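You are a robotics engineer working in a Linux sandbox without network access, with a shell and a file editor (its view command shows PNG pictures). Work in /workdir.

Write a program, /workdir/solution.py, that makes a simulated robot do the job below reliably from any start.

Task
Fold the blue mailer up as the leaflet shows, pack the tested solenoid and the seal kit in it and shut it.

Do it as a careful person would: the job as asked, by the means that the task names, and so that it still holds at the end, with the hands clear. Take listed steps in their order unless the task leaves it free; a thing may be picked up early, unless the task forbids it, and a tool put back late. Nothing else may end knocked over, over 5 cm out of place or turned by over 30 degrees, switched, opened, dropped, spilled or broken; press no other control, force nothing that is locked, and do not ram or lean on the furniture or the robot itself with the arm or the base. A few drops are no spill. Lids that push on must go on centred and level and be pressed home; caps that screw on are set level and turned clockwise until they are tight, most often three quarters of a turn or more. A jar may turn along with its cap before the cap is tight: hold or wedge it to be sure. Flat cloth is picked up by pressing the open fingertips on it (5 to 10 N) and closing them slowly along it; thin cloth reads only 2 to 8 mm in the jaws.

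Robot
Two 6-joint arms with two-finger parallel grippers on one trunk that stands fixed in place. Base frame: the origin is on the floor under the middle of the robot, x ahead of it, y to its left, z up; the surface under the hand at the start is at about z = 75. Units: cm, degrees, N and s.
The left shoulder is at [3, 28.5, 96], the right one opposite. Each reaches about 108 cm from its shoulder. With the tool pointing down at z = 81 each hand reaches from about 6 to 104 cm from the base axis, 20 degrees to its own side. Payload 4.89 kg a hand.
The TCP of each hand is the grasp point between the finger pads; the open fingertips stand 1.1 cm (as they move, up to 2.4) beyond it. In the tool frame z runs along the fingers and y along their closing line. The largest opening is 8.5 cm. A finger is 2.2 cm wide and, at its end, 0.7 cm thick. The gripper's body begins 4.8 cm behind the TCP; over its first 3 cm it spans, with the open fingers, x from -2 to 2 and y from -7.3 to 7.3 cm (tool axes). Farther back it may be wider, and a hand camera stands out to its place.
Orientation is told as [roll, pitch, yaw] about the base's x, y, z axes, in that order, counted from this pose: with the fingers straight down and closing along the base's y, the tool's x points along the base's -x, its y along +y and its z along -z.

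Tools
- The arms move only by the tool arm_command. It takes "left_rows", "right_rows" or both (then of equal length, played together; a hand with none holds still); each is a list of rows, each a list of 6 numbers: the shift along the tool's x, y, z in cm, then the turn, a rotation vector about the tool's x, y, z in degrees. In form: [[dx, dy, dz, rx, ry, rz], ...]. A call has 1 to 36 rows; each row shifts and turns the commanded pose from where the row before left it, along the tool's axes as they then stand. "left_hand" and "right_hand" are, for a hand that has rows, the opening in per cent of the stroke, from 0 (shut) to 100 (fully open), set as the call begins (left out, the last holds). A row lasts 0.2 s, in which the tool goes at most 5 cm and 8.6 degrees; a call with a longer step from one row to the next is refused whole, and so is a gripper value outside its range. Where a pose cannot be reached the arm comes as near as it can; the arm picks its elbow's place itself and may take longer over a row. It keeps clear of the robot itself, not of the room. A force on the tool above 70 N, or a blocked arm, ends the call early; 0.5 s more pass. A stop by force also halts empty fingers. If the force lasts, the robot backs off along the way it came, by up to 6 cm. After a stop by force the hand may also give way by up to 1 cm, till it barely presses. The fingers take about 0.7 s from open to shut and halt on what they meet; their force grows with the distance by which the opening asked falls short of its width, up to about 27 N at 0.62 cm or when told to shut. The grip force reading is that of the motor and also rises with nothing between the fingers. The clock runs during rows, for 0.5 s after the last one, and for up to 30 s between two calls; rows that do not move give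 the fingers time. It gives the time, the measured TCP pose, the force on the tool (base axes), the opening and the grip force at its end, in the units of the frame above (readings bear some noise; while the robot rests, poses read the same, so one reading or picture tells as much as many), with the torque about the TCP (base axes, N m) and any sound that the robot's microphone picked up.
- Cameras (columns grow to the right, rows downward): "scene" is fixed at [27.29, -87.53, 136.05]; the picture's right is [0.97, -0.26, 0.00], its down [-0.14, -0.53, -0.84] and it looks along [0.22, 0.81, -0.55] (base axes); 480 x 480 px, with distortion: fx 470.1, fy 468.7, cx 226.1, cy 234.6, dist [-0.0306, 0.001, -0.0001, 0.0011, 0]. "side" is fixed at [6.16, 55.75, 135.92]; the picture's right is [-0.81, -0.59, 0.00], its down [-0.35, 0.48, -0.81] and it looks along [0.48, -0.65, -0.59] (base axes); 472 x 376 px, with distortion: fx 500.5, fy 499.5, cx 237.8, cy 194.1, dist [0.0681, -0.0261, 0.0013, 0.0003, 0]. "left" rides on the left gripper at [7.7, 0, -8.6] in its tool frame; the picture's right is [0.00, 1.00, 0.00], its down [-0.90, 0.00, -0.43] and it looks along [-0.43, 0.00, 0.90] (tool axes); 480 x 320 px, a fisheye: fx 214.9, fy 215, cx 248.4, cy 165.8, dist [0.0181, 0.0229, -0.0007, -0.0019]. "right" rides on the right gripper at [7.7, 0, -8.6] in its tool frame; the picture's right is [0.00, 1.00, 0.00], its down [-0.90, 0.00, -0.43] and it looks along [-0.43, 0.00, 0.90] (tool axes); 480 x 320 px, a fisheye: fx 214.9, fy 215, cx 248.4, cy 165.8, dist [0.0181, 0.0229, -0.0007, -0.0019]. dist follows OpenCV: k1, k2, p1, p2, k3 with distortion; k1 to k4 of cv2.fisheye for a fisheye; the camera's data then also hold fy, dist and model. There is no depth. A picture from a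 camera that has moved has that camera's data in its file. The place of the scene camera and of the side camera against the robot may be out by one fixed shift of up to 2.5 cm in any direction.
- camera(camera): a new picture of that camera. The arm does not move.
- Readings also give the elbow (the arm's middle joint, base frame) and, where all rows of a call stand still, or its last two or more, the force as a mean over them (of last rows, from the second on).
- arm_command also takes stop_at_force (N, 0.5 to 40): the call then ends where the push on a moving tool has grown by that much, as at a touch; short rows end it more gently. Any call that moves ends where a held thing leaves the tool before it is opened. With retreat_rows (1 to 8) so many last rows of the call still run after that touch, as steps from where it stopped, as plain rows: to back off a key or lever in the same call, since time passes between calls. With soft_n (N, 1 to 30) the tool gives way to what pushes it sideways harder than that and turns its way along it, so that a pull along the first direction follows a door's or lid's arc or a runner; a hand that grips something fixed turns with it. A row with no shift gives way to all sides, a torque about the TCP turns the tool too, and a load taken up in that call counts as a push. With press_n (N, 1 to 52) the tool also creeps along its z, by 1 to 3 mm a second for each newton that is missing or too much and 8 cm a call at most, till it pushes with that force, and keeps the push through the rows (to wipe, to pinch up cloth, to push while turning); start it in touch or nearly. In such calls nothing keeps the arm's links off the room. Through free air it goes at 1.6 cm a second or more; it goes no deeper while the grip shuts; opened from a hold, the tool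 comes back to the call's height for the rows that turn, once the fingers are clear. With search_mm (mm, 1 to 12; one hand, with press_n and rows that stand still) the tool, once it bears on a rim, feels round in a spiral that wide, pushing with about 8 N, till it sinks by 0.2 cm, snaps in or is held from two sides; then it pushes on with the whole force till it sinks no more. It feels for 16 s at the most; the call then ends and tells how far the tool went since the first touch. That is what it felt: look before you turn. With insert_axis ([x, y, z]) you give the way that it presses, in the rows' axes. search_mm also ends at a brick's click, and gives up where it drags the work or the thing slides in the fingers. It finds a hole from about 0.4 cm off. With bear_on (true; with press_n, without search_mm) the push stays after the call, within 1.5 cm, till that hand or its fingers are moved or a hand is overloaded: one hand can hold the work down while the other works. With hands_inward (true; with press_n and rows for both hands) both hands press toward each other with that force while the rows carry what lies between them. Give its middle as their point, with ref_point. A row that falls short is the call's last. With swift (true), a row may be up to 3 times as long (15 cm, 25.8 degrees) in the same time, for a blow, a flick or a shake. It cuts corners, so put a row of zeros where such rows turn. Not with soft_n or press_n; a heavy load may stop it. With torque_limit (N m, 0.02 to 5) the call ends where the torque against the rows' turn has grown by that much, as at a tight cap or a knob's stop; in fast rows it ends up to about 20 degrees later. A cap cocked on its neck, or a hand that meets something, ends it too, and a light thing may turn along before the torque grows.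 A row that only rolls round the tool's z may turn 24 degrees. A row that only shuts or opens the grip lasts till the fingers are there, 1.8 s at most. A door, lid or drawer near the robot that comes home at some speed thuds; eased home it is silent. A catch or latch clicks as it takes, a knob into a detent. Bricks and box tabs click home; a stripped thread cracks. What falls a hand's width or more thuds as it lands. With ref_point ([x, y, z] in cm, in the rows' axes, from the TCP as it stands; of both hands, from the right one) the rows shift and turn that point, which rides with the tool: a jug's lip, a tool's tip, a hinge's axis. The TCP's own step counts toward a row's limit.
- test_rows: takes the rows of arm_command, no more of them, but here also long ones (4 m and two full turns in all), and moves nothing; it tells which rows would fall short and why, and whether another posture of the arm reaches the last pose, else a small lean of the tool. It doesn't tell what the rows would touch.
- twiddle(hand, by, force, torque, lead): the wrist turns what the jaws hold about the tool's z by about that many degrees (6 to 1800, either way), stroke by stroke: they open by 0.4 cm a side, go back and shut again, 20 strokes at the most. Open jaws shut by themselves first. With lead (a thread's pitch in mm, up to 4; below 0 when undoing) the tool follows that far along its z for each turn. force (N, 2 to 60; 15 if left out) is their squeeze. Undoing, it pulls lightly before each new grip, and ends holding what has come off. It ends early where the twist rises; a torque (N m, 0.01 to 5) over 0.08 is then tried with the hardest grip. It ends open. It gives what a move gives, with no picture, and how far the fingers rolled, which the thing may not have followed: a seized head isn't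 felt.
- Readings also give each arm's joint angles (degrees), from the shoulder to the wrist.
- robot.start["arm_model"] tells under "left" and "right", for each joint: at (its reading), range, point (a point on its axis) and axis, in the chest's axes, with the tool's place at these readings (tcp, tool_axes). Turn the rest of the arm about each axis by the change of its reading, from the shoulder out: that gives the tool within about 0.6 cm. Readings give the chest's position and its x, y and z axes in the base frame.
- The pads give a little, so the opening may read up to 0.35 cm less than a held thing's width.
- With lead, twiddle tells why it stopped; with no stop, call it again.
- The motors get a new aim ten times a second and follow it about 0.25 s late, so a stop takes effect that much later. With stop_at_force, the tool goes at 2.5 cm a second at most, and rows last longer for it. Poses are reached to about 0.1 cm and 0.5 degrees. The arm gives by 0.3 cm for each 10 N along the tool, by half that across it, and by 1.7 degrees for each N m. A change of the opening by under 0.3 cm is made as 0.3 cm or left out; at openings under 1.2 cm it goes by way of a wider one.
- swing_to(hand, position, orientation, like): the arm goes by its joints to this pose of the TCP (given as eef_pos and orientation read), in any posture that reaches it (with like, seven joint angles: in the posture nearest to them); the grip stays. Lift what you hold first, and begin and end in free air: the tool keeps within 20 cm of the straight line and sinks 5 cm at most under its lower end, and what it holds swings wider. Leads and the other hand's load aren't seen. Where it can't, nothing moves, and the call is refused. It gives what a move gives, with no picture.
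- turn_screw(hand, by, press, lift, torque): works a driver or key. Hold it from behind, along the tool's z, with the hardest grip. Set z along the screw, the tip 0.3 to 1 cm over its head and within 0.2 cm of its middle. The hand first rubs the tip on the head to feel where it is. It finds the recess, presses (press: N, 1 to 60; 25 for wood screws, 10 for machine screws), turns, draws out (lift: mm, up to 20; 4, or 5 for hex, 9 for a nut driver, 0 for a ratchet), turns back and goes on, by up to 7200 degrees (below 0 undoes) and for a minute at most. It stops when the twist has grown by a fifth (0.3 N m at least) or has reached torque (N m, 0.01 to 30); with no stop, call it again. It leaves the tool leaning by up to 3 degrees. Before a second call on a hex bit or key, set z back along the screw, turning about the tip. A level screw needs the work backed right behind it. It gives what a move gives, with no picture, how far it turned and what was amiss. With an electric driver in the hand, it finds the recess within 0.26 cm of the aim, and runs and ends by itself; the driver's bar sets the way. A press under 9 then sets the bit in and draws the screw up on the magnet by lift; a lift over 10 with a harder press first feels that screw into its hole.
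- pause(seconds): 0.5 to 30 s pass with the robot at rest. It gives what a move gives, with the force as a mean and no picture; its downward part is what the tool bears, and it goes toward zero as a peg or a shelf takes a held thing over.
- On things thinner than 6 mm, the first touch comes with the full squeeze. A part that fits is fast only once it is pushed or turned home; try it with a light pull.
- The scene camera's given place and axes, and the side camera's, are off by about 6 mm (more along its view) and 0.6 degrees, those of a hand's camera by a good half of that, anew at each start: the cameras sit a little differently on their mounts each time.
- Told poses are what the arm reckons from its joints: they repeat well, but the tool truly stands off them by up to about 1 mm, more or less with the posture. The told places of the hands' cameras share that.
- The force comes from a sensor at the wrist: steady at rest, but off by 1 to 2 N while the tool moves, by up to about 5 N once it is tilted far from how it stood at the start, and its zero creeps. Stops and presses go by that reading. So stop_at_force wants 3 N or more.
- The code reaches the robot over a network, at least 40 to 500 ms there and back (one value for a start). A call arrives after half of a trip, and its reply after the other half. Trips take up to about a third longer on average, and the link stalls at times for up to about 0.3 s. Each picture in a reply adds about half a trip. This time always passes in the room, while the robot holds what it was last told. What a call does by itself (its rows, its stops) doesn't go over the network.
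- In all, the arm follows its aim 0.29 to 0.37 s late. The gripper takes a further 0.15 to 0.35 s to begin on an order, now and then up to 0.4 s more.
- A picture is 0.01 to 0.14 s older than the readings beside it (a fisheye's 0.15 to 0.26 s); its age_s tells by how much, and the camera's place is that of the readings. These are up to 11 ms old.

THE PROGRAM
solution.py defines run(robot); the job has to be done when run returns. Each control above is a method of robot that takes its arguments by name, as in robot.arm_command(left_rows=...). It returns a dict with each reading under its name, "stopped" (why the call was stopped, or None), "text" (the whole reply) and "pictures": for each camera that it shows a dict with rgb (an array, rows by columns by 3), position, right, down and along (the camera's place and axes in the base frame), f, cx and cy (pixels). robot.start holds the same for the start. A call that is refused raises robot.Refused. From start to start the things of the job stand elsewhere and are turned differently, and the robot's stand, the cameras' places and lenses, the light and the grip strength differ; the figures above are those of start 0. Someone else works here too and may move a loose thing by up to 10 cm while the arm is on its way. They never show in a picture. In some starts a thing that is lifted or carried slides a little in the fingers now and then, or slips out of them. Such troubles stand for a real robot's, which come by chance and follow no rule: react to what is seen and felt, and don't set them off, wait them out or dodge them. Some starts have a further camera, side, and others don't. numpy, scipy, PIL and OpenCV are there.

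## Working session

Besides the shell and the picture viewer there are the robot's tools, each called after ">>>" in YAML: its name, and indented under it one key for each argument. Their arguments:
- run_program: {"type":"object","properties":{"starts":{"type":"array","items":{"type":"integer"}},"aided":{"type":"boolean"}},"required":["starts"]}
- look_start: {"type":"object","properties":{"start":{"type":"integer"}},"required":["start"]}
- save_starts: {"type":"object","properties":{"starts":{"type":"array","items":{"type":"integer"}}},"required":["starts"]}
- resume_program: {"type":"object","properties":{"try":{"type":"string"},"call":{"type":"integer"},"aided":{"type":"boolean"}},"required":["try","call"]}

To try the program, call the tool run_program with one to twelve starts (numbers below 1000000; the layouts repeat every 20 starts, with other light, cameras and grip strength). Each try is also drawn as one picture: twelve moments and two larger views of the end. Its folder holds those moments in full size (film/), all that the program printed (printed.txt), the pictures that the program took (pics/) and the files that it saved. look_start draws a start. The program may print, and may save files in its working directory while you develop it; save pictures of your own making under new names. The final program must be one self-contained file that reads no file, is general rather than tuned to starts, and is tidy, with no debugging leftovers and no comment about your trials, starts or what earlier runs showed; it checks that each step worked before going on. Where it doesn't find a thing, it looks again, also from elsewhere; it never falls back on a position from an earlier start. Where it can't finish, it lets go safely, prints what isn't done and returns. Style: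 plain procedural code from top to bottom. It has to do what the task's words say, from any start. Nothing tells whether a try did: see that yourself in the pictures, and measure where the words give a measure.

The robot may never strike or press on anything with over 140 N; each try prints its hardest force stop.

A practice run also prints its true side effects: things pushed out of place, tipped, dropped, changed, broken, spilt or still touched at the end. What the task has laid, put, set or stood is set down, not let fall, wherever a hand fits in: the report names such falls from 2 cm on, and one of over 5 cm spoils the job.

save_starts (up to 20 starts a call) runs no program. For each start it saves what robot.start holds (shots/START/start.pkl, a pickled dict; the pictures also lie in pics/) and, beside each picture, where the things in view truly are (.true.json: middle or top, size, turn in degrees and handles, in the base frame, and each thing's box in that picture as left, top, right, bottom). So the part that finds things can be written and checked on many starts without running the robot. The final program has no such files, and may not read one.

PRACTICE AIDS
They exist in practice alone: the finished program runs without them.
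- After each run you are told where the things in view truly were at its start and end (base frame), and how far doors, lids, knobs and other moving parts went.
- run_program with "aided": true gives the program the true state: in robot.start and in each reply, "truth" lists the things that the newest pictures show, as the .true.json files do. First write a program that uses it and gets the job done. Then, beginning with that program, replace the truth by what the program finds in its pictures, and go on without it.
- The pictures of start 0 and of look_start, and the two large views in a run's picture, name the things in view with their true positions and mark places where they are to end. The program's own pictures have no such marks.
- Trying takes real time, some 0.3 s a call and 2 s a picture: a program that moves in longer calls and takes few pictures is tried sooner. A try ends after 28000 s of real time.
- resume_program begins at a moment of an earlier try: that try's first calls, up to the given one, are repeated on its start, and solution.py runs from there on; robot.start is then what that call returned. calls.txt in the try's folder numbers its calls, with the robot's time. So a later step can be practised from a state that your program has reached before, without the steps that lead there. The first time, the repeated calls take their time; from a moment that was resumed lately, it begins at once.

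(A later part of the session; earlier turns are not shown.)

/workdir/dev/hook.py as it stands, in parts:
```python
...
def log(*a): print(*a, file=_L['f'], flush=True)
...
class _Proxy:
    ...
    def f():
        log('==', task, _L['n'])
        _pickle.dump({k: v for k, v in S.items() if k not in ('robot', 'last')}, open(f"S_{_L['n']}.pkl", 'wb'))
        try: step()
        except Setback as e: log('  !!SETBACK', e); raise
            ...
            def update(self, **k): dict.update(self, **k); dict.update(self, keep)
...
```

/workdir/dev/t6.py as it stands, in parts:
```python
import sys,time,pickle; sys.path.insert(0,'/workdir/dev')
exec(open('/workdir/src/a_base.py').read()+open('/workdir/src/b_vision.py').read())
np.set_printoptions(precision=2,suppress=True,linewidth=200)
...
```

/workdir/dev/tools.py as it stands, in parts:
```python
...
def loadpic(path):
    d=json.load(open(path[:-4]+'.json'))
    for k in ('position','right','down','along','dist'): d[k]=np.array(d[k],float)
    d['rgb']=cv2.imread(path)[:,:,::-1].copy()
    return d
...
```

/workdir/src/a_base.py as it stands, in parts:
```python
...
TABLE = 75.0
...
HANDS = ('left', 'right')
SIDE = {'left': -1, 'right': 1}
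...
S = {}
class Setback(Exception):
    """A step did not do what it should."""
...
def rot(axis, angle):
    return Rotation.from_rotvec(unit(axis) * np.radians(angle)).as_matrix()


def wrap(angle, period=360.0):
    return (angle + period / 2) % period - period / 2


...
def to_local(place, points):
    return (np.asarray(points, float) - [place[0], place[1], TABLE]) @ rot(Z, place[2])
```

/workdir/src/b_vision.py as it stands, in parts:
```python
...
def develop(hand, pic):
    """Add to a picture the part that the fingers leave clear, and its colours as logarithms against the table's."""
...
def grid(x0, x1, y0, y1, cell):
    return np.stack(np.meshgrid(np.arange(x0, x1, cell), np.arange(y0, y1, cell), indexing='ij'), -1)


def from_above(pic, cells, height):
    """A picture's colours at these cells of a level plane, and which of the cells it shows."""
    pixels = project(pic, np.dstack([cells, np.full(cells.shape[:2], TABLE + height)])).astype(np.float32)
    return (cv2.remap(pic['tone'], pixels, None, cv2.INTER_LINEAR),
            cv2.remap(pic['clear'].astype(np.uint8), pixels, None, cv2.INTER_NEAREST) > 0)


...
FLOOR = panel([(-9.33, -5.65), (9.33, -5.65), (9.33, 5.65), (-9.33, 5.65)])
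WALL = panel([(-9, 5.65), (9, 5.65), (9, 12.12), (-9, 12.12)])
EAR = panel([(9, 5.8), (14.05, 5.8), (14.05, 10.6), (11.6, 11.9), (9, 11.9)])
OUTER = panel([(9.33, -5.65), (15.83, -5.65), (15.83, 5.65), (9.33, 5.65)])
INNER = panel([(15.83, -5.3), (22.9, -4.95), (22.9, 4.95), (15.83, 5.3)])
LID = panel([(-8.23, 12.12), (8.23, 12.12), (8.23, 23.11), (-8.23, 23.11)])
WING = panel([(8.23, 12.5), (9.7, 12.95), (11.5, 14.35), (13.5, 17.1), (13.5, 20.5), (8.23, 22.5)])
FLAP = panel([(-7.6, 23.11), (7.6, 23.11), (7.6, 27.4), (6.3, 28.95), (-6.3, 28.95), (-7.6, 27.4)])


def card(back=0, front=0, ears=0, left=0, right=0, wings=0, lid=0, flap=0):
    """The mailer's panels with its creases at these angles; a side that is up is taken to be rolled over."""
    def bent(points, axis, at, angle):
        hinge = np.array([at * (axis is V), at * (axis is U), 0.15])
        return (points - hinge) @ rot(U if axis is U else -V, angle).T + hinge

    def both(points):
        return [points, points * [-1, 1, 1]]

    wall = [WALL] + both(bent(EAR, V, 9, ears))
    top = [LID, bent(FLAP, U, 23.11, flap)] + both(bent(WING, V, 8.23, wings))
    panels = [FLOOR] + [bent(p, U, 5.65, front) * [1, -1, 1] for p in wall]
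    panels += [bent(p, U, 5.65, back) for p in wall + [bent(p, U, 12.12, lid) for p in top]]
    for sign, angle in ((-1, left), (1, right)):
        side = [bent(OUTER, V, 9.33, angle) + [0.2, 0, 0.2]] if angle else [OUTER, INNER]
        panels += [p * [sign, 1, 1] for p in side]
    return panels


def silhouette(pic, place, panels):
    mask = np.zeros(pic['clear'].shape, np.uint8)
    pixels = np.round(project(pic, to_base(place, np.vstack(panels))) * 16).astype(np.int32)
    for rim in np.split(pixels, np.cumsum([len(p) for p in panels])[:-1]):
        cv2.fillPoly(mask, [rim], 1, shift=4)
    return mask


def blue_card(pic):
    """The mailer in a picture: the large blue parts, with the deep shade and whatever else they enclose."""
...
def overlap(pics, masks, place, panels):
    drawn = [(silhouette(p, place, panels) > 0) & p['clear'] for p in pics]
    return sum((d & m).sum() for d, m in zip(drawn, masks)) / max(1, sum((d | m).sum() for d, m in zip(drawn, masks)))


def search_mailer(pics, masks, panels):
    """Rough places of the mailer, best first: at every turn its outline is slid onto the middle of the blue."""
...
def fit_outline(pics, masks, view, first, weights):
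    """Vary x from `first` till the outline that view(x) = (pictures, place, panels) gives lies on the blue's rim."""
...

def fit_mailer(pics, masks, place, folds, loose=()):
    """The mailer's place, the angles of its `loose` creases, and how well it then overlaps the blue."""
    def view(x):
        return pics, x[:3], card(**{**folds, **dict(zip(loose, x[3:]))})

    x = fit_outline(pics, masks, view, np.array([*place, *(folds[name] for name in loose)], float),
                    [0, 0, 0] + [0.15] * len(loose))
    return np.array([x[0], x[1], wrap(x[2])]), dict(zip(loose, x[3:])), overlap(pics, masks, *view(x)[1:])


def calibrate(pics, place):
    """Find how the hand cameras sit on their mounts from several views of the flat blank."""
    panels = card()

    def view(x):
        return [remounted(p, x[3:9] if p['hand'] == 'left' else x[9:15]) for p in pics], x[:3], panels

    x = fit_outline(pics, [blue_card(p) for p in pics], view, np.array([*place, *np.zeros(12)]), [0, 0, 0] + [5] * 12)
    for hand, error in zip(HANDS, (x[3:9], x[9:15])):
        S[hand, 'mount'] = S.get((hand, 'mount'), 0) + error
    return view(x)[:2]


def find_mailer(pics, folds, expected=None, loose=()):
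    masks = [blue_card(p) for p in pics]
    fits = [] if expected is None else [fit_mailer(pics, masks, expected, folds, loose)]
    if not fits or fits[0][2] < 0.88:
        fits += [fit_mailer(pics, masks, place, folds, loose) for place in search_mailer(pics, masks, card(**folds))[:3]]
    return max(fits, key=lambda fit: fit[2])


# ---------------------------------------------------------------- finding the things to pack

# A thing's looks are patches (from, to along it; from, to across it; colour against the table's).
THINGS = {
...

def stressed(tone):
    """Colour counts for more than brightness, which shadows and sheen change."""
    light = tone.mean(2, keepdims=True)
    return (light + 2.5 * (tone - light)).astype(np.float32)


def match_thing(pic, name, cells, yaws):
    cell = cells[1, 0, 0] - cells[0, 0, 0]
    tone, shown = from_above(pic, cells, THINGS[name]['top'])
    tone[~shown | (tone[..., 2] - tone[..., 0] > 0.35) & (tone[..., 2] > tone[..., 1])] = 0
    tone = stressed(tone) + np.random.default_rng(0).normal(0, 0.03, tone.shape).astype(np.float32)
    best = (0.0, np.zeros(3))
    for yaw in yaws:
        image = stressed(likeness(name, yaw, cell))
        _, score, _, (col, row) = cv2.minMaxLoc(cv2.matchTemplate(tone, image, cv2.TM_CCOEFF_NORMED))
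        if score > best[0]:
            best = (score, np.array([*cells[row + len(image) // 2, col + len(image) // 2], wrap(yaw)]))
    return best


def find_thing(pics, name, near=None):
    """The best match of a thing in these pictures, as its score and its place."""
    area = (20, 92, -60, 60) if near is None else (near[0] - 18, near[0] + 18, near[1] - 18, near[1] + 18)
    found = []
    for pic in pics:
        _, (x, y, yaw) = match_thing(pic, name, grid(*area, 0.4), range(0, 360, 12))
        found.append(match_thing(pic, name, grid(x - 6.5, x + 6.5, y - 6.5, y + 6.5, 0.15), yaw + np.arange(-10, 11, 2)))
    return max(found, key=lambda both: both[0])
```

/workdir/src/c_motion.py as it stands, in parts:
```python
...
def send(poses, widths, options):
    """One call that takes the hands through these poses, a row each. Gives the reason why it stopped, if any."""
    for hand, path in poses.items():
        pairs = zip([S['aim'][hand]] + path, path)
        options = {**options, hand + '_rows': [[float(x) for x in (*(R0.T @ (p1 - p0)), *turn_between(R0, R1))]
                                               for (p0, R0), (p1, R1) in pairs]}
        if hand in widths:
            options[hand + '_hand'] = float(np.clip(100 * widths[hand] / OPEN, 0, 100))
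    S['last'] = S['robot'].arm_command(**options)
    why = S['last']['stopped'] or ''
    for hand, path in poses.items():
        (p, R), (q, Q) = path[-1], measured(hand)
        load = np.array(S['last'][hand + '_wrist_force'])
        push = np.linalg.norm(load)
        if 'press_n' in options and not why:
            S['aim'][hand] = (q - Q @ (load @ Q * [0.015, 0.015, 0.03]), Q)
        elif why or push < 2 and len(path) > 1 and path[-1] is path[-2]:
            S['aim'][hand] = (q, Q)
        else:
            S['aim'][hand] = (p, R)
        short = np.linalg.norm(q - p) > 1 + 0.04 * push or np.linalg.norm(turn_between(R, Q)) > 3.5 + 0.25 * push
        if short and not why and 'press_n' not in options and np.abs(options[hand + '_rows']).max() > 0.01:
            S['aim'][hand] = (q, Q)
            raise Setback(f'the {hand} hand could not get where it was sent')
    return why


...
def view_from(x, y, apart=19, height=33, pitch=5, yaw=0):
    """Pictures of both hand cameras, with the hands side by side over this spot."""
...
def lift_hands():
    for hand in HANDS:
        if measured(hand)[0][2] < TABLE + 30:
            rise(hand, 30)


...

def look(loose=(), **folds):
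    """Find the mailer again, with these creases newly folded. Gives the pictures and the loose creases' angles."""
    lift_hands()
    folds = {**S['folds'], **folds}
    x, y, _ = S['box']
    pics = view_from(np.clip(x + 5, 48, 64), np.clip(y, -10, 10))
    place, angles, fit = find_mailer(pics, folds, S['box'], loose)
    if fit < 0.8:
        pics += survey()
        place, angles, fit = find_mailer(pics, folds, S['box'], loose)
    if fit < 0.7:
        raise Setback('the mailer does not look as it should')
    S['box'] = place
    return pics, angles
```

```bash
cd /workdir; cp -r src src_v1; python3 - <<'P'
def sub(path, old, new, count=1):
    s=open(path).read()
    assert s.count(old)>=1, (path, old)
    open(path,'w').write(s.replace(old,new) if count==0 else s.replace(old,new,count))
def between(path, a, b, new):
    s=open(path).read()
    i=s.index(a); j=s.index(b,i) if b else len(s)
    open(path,'w').write(s[:i]+new+s[j:])

V='src/b_vision.py'
between(V,'def card(','def silhouette','''def card(folds):
    """The mailer's panels with its creases at these angles; a side that is well up is taken to be rolled over."""
    def bent(points, axis, at, angle):
        hinge = np.array([at * (axis is V), at * (axis is U), 0.15])
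        return (points - hinge) @ rot(U if axis is U else -V, angle).T + hinge

    def pair(name, points, at):
        return [bent(points, V, at, folds[f'{hand} {name}']) * [SIDE[hand], 1, 1] for hand in HANDS]

    top = [LID, bent(FLAP, U, 23.11, folds['flap'])] + pair('wing', WING, 8.23)
    back = [WALL] + pair('back ear', EAR, 9) + [bent(p, U, 12.12, folds['lid']) for p in top]
    panels = [FLOOR] + [bent(p, U, 5.65, folds['back']) for p in back]
    panels += [bent(p, U, 5.65, folds['front']) * [1, -1, 1] for p in [WALL] + pair('front ear', EAR, 9)]
    for hand in HANDS:
        angle = folds[hand + ' side']
        side = [OUTER, bent(INNER, V, 15.83, min(2 * angle, 180) * (angle > 42))]
        panels += [(bent(p, V, 9.33, angle) + np.array([0.2, 0, 0.2]) * angle / 90) * [SIDE[hand], 1, 1] for p in side]
    return panels


''')
sub(V,'''(-6.3, 28.95), (-7.6, 27.4)])
''','''(-6.3, 28.95), (-7.6, 27.4)])

EARS = [f'{hand} {wall} ear' for hand in HANDS for wall in ('back', 'front')]
SIDES = [f'{hand} side' for hand in HANDS]
WINGS = [f'{hand} wing' for hand in HANDS]
FLAT = dict.fromkeys(['back', 'front', 'lid', 'flap', *EARS, *SIDES, *WINGS], 0.0)
''')
between(V,'def fit_mailer(','def calibrate','''def fit_mailer(pics, masks, place, expected, loose):
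    """The mailer's place, the angles of its creases (the `loose` ones measured), and how well it overlaps the blue."""
    def merit(name, angle):
        return overlap(pics, masks, place, card({**folds, name: angle})) - 4e-5 * abs(angle - expected[name])

    def view(x):
        return pics, x[:3], card({**folds, **dict(zip(loose, x[3:]))})

    folds = dict(expected)
    for _ in range(2 if loose else 1):
        for name in loose:
            folds[name] = max([folds[name], expected[name], *range(-40, 111, 10)], key=lambda angle: merit(name, angle))
        x = fit_outline(pics, masks, view, np.array([*place, *(folds[name] for name in loose)], float),
                        [0, 0, 0] + [0.15] * len(loose))
        place = np.array([x[0], x[1], wrap(x[2])])
        folds.update(zip(loose, x[3:]))
    return place, folds, overlap(pics, masks, place, card(folds))


''')
sub(V,'    panels = card()\n','    panels = card(FLAT)\n')
between(V,'def find_mailer(','# ---------------------------------------------------------------- finding the things','''def find_mailer(pics, folds, last=None, loose=()):
    """The best fit of the mailer: from its last place, and if that is a poor one, from anywhere on the table."""
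    masks = [blue_card(p) for p in pics]
    fits = [] if last is None else [fit_mailer(pics, masks, last, folds, loose)]
    if not fits or fits[0][2] < 0.88:
        fits += [fit_mailer(pics, masks, place, folds, loose) for place in search_mailer(pics, masks, card(folds))[:3]]
    return max(fits, key=lambda fit: fit[2])


''')
between(V,"# A thing's looks",'def stressed','''# A thing's looks are patches laid over each other, its shadow first:
# (from, to along it; from, to across it; colour against the table's).
THINGS = {
    'solenoid': dict(length=6.6, width=2.4, top=1.5, slot=(-3.5, 0.2), looks=[
        (-3.6, 3.4, -2.0, 2.0, (-0.4, -0.4, -0.45)), (-3.3, -2.4, -0.9, 0.9, (0, 0, -0.1)),
        (-2.4, 1.2, -1.2, 1.2, (1.2, 1.03, 0.45)), (1.2, 3.3, -0.55, 0.55, (1.05, 1.0, 0.9))]),
    'seal kit': dict(length=7.5, width=4.8, top=1.8, slot=(2.1, 0.0), looks=[
        (-4.4, 4.4, -3.2, 3.2, (-0.3, -0.3, -0.3)), (-3.75, 3.75, -2.4, 0.6, (1.05, 1.0, 0.9)),
        (-3.75, 3.75, 0.6, 2.4, (0.6, 0.88, 0.65))]),
}


def likeness(name, yaw, cell):
    """How a thing that lies at this turn looks from above, and the mask of it with a margin round it."""
    thing = THINGS[name]
    half = cell * round((np.hypot(thing['length'], thing['width']) / 2 + 1) / cell)
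    along, across = (grid(-half, half + cell / 2, -half, half + cell / 2, cell) @ rot(Z, yaw)[:2, :2]).transpose(2, 0, 1)
    image = np.zeros((*along.shape, 3), np.float32)
    for a, b, c, d, colour in thing['looks']:
        inside = np.minimum.reduce([along - a, b - along, across - c, d - across])
        image += np.clip(2 * inside + 0.5, 0, 1)[..., None] * (np.float32(colour) - image)
    mask = (abs(along) < thing['length'] / 2 + 1.2) & (abs(across) < thing['width'] / 2 + 1.2)
    image = stressed(image)
    return (image - image[mask].mean()) * mask[..., None], mask.astype(np.float32)


''')
between(V,'def match_thing','def find_thing','''def match_thing(pic, name, cells, yaws):
    """Where among these cells and turns a picture is most like a thing; a score of 1 is a perfect likeness."""
    def summed(image, weights):
        return cv2.matchTemplate(image, weights, cv2.TM_CCORR)

    tone, shown = from_above(pic, cells, THINGS[name]['top'])
    shown &= np.linalg.norm(cells - pic['position'][:2], axis=2) < 1.3 * (pic['position'][2] - TABLE)
    tone[~shown | (tone[..., 2] - tone[..., 0] > 0.35) & (tone[..., 2] > tone[..., 1])] = 0
    tone = stressed(tone)
    best = (-np.inf, None)
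    for yaw in yaws:
        image, mask = likeness(name, yaw, cells[1, 0, 0] - cells[0, 0, 0])
        spread = summed((tone ** 2).sum(2), mask) - summed(tone.sum(2), mask) ** 2 / (3 * mask.sum())
        _, score, _, (col, row) = cv2.minMaxLoc(2 * summed(tone, image) / ((image ** 2).sum() + spread))
        if score > best[0]:
            best = (score, np.array([*cells[row + len(image) // 2, col + len(image) // 2], wrap(yaw)]))
    return best


''')
sub(V,"grid(x - 6.5, x + 6.5, y - 6.5, y + 6.5, 0.15)","grid(x - 7, x + 7, y - 7, y + 7, 0.15)")

M='src/c_motion.py'
sub(M,"""    S['last'] = S['robot'].arm_command(**options)
""","""    S['last'], S['pics'] = S['robot'].arm_command(**options), None
    S['clicks'] += (S['last'].get('heard') or '').count('click')
""")
between(M,'def look(',None,'''def look(*creases, expect=None):
    """Find the mailer again and measure these creases, which should be near `expect`. Gives their smallest angle."""
    folds = {**S['folds'], **dict.fromkeys(creases if expect else [], expect)}
    loose = list(dict.fromkeys([*creases, *(['back', 'lid', 'flap'] if folds['back'] > 20 else [])]))
    pics = S['pics']
    if not pics:
        lift_hands()
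        pics = view_from(np.clip(S['box'][0] + 5, 48, 64), np.clip(S['box'][1], -10, 10))
    place, seen, fit = find_mailer(pics, folds, S['box'], loose)
    if fit < 0.8:
        pics = pics + survey()
        place, seen, fit = find_mailer(pics, folds, S['box'], loose)
    if fit < 0.7:
        raise Setback('the mailer does not look as it should')
    S.update(box=place, folds=seen, pics=pics)
    return min((seen[name] for name in creases), default=None)
''')
P
cat > dev/t7.py <<'E'
# offline check of look on saved pictures: t7.py RUN
import sys,time,pickle,re; sys.path.insert(0,'/workdir/dev')
from tools import loadpic, truth, glob, tile, save
exec(''.join(open(f'/workdir/src/{n}.py').read() for n in ('a_base','b_vision','c_motion')))
np.set_printoptions(precision=2,suppress=True,linewidth=200)
run=sys.argv[1]
steps=sorted(int(re.search(r'S_(\d+)',f).group(1)) for f in glob.glob(f'/workdir/runs/{run}/S_*.pkl'))
files=sorted(glob.glob(f'/workdir/runs/{run}/pics/*.png'))
num=lambda f:int(f.split('/')[-1].split('_')[0])
calls=[l for l in open(f'/workdir/runs/{run}/log.txt')]
snaps=[int(re.match(r'#(\d+)',l).group(1)) for l in calls if re.match(r'#\d+ \S*snap',l)]
hand=[f for f in files if num(f)>0]
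assert len(hand)==len(snaps),(len(hand),len(snaps))
pic=dict(zip(snaps,hand))
B=[e for e in EARS if 'back' in e]; F=[e for e in EARS if 'front' in e]
plan=[None,None,((),None,{}),(('back',),88,dict.fromkeys(B,-38)),((),None,{}),(('front',),90,dict.fromkeys(F,-36)),(EARS,90,{}),(SIDES,90,{}),((),None,{}),((),None,{}),(WINGS,90,{}),(('lid',),90,{'flap':90})]
folds=dict(FLAT)
for i,n in enumerate(steps+[max(snaps)]):
    if not plan[i]: continue
    old=pickle.load(open(f'/workdir/runs/{run}/S_{min(n,steps[-1])}.pkl','rb')); S.update(old)
    ns=[k for k in snaps if k<=n][-2:]
    pics=[develop('left' if 'left' in pic[k] else 'right',loadpic(pic[k])) for k in ns]
    names,expect,upd=plan[i]
    tr=[m for l in calls for m in [re.search(r'@@ mailer \[(.*?)\] err \[(.*?)\]',l)] if m]
    folds.update(upd)
    for label,ex in (('done',expect),('stale',None)):
        if label=='stale' and not names: continue
        S.update(pics=pics,folds=dict(folds),box=old['box']+[0.5,-0.4,1]); t=time.time()
        survey=lambda:[]
        try: look(*names,expect=ex)
        except Setback as e: print(e)
        print(i,label,S['box']-old['box'],{k:round(v) for k,v in S['folds'].items() if k in (*names,'back','lid','flap')},'%.3f %.1fs'%(overlap(pics,[blue_card(p) for p in pics],S['box'],card(S['folds'])),time.time()-t))
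        if label=='done': keep=S['folds']
    folds=dict(keep)
    if i>=8:
        for name in THINGS:
            sc,pl=find_thing(pics,name,S['box']); print('    ',name,'%.2f'%sc,to_local(S['box'],[*pl[:2],75])[:2])
E
python3 dev/t7.py 052_start1; python3 dev/t7.py 052_start11
```

```text
2 done [-0. -0. -0.] {'back': 0, 'lid': 0, 'flap': 0} 0.962 0.2s
3 done [ 0.02 -0.18 -0.13] {'back': 96, 'lid': 1, 'flap': 11} 0.924 0.6s
3 stale [ 0.02 -0.14 -0.18] {'back': 97, 'lid': 0, 'flap': 0} 0.919 0.4s
4 done [ 0.02 -0.02  0.  ] {'back': 90, 'lid': 0, 'flap': 16} 0.944 0.4s
5 done [ 0.02 -0.05 -0.05] {'back': 89, 'front': 95, 'lid': 0, 'flap': 1} 0.930 0.5s
5 stale [ 0.02 -0.05 -0.05] {'back': 89, 'front': 95, 'lid': 0, 'flap': 1} 0.930 0.6s
6 done [-0.06 -0.03  0.07] {'back': 85, 'lid': 2, 'flap': 0, 'left back ear': 91, 'left front ear': 89, 'right back ear': 93, 'right front ear': 87} 0.965 0.8s
6 stale [-0.08 -0.01  0.09] {'back': 85, 'lid': 1, 'flap': 0, 'left back ear': -68, 'left front ear': 2, 'right back ear': -57, 'right front ear': 3} 0.964 0.7s
7 done [-0.54  0.05  0.23] {'back': 88, 'lid': 3, 'flap': 2, 'left side': 89, 'right side': 90} 0.947 0.7s
7 stale [-0.54  0.05  0.23] {'back': 88, 'lid': 3, 'flap': 2, 'left side': 89, 'right side': 90} 0.947 0.7s
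8 done [-0.53  0.03 -0.15] {'back': 89, 'lid': 3, 'flap': 2} 0.952 0.6s
     solenoid 0.48 [2.36 3.39]
     seal kit 0.73 [1.71 1.34]
9 done [-0.56 -0.   -0.25] {'back': 88, 'lid': 2, 'flap': 2} 0.947 0.5s
     solenoid 0.64 [-2.84  1.26]
     seal kit 0.73 [2.36 1.64]
10 done [-0.24 -0.07  0.26] {'back': 88, 'lid': 3, 'flap': 3, 'left wing': 95, 'right wing': 97} 0.954 0.6s
10 stale [-0.24 -0.07  0.26] {'back': 88, 'lid': 3, 'flap': 3, 'left wing': 95, 'right wing': 97} 0.954 0.6s
     solenoid 0.62 [-3.63  0.91]
     seal kit 0.72 [2.23 1.46]
11 done [-0.24 -0.02  0.47] {'back': 88, 'lid': 85, 'flap': 90} 0.958 0.5s
11 stale [-0.24 -0.02  0.47] {'back': 88, 'lid': 85, 'flap': 90} 0.958 0.5s
     solenoid 0.47 [ -9.47 -10.15]
     seal kit 0.45 [-7.43  3.41]
2 done [-0.    0.04 -0.02] {'back': 0, 'lid': 0, 'flap': 0} 0.964 0.1s
3 done [0.02 0.05 0.  ] {'back': 101, 'lid': -5, 'flap': -2} 0.915 0.5s
3 stale [ 0.04  0.07 -0.09] {'back': 98, 'lid': 0, 'flap': 0} 0.920 0.4s
4 done [0.12 0.05 0.11] {'back': 88, 'lid': 0, 'flap': 3} 0.936 0.5s
5 done [ 0.23 -0.13 -0.47] {'back': 87, 'front': 89, 'lid': 0, 'flap': 5} 0.893 0.6s
5 stale [ 0.23 -0.13 -0.47] {'back': 87, 'front': 89, 'lid': 0, 'flap': 5} 0.893 0.6s
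6 done [ 0.01  0.08 -0.34] {'back': 83, 'lid': -1, 'flap': -13, 'left back ear': 90, 'left front ear': 90, 'right back ear': 95, 'right front ear': 88} 0.925 0.8s
6 stale [ 0.15  0.13 -0.09] {'back': 85, 'lid': -5, 'flap': 0, 'left back ear': 52, 'left front ear': -1, 'right back ear': -49, 'right front ear': 6} 0.931 0.7s
7 done [ 0.1   0.11 -1.09] {'back': 94, 'lid': -3, 'flap': -2, 'left side': 97, 'right side': 49} 0.906 2.5s
7 stale [-0.17  0.41 -0.97] {'back': 91, 'lid': 0, 'flap': -2, 'left side': 97, 'right side': 42} 0.926 2.1s
8 done [ 0.12 -0.13 -0.73] {'back': 94, 'lid': -2, 'flap': -1} 0.896 0.4s
     solenoid 0.46 [2.19 2.71]
     seal kit 0.76 [1.95 0.21]
9 done [ 0.07 -0.09 -0.72] {'back': 93, 'lid': -2, 'flap': -1} 0.895 0.4s
     solenoid 0.63 [-3.4   0.03]
     seal kit 0.72 [2.35 0.22]
10 done [-0.33  0.06 -1.18] {'back': 87, 'lid': 0, 'flap': 110, 'left wing': 93, 'right wing': 103} 0.776 4.1s
10 stale [-0.32  0.07 -1.04] {'back': 90, 'lid': -3, 'flap': 114, 'left wing': 0, 'right wing': 0} 0.774 4.3s
     solenoid 0.67 [-3.4   0.06]
     seal kit 0.75 [ 2.2  -0.11]
11 done [-0.45 -0.18 -0.68] {'back': 91, 'lid': 76, 'flap': 100} 0.940 0.5s
11 stale [-0.44 -0.19 -0.63] {'back': 91, 'lid': 74, 'flap': 97} 0.943 0.5s
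     solenoid 0.42 [-3.06 -6.17]
     seal kit 0.52 [-10.35  -4.8 ]
```

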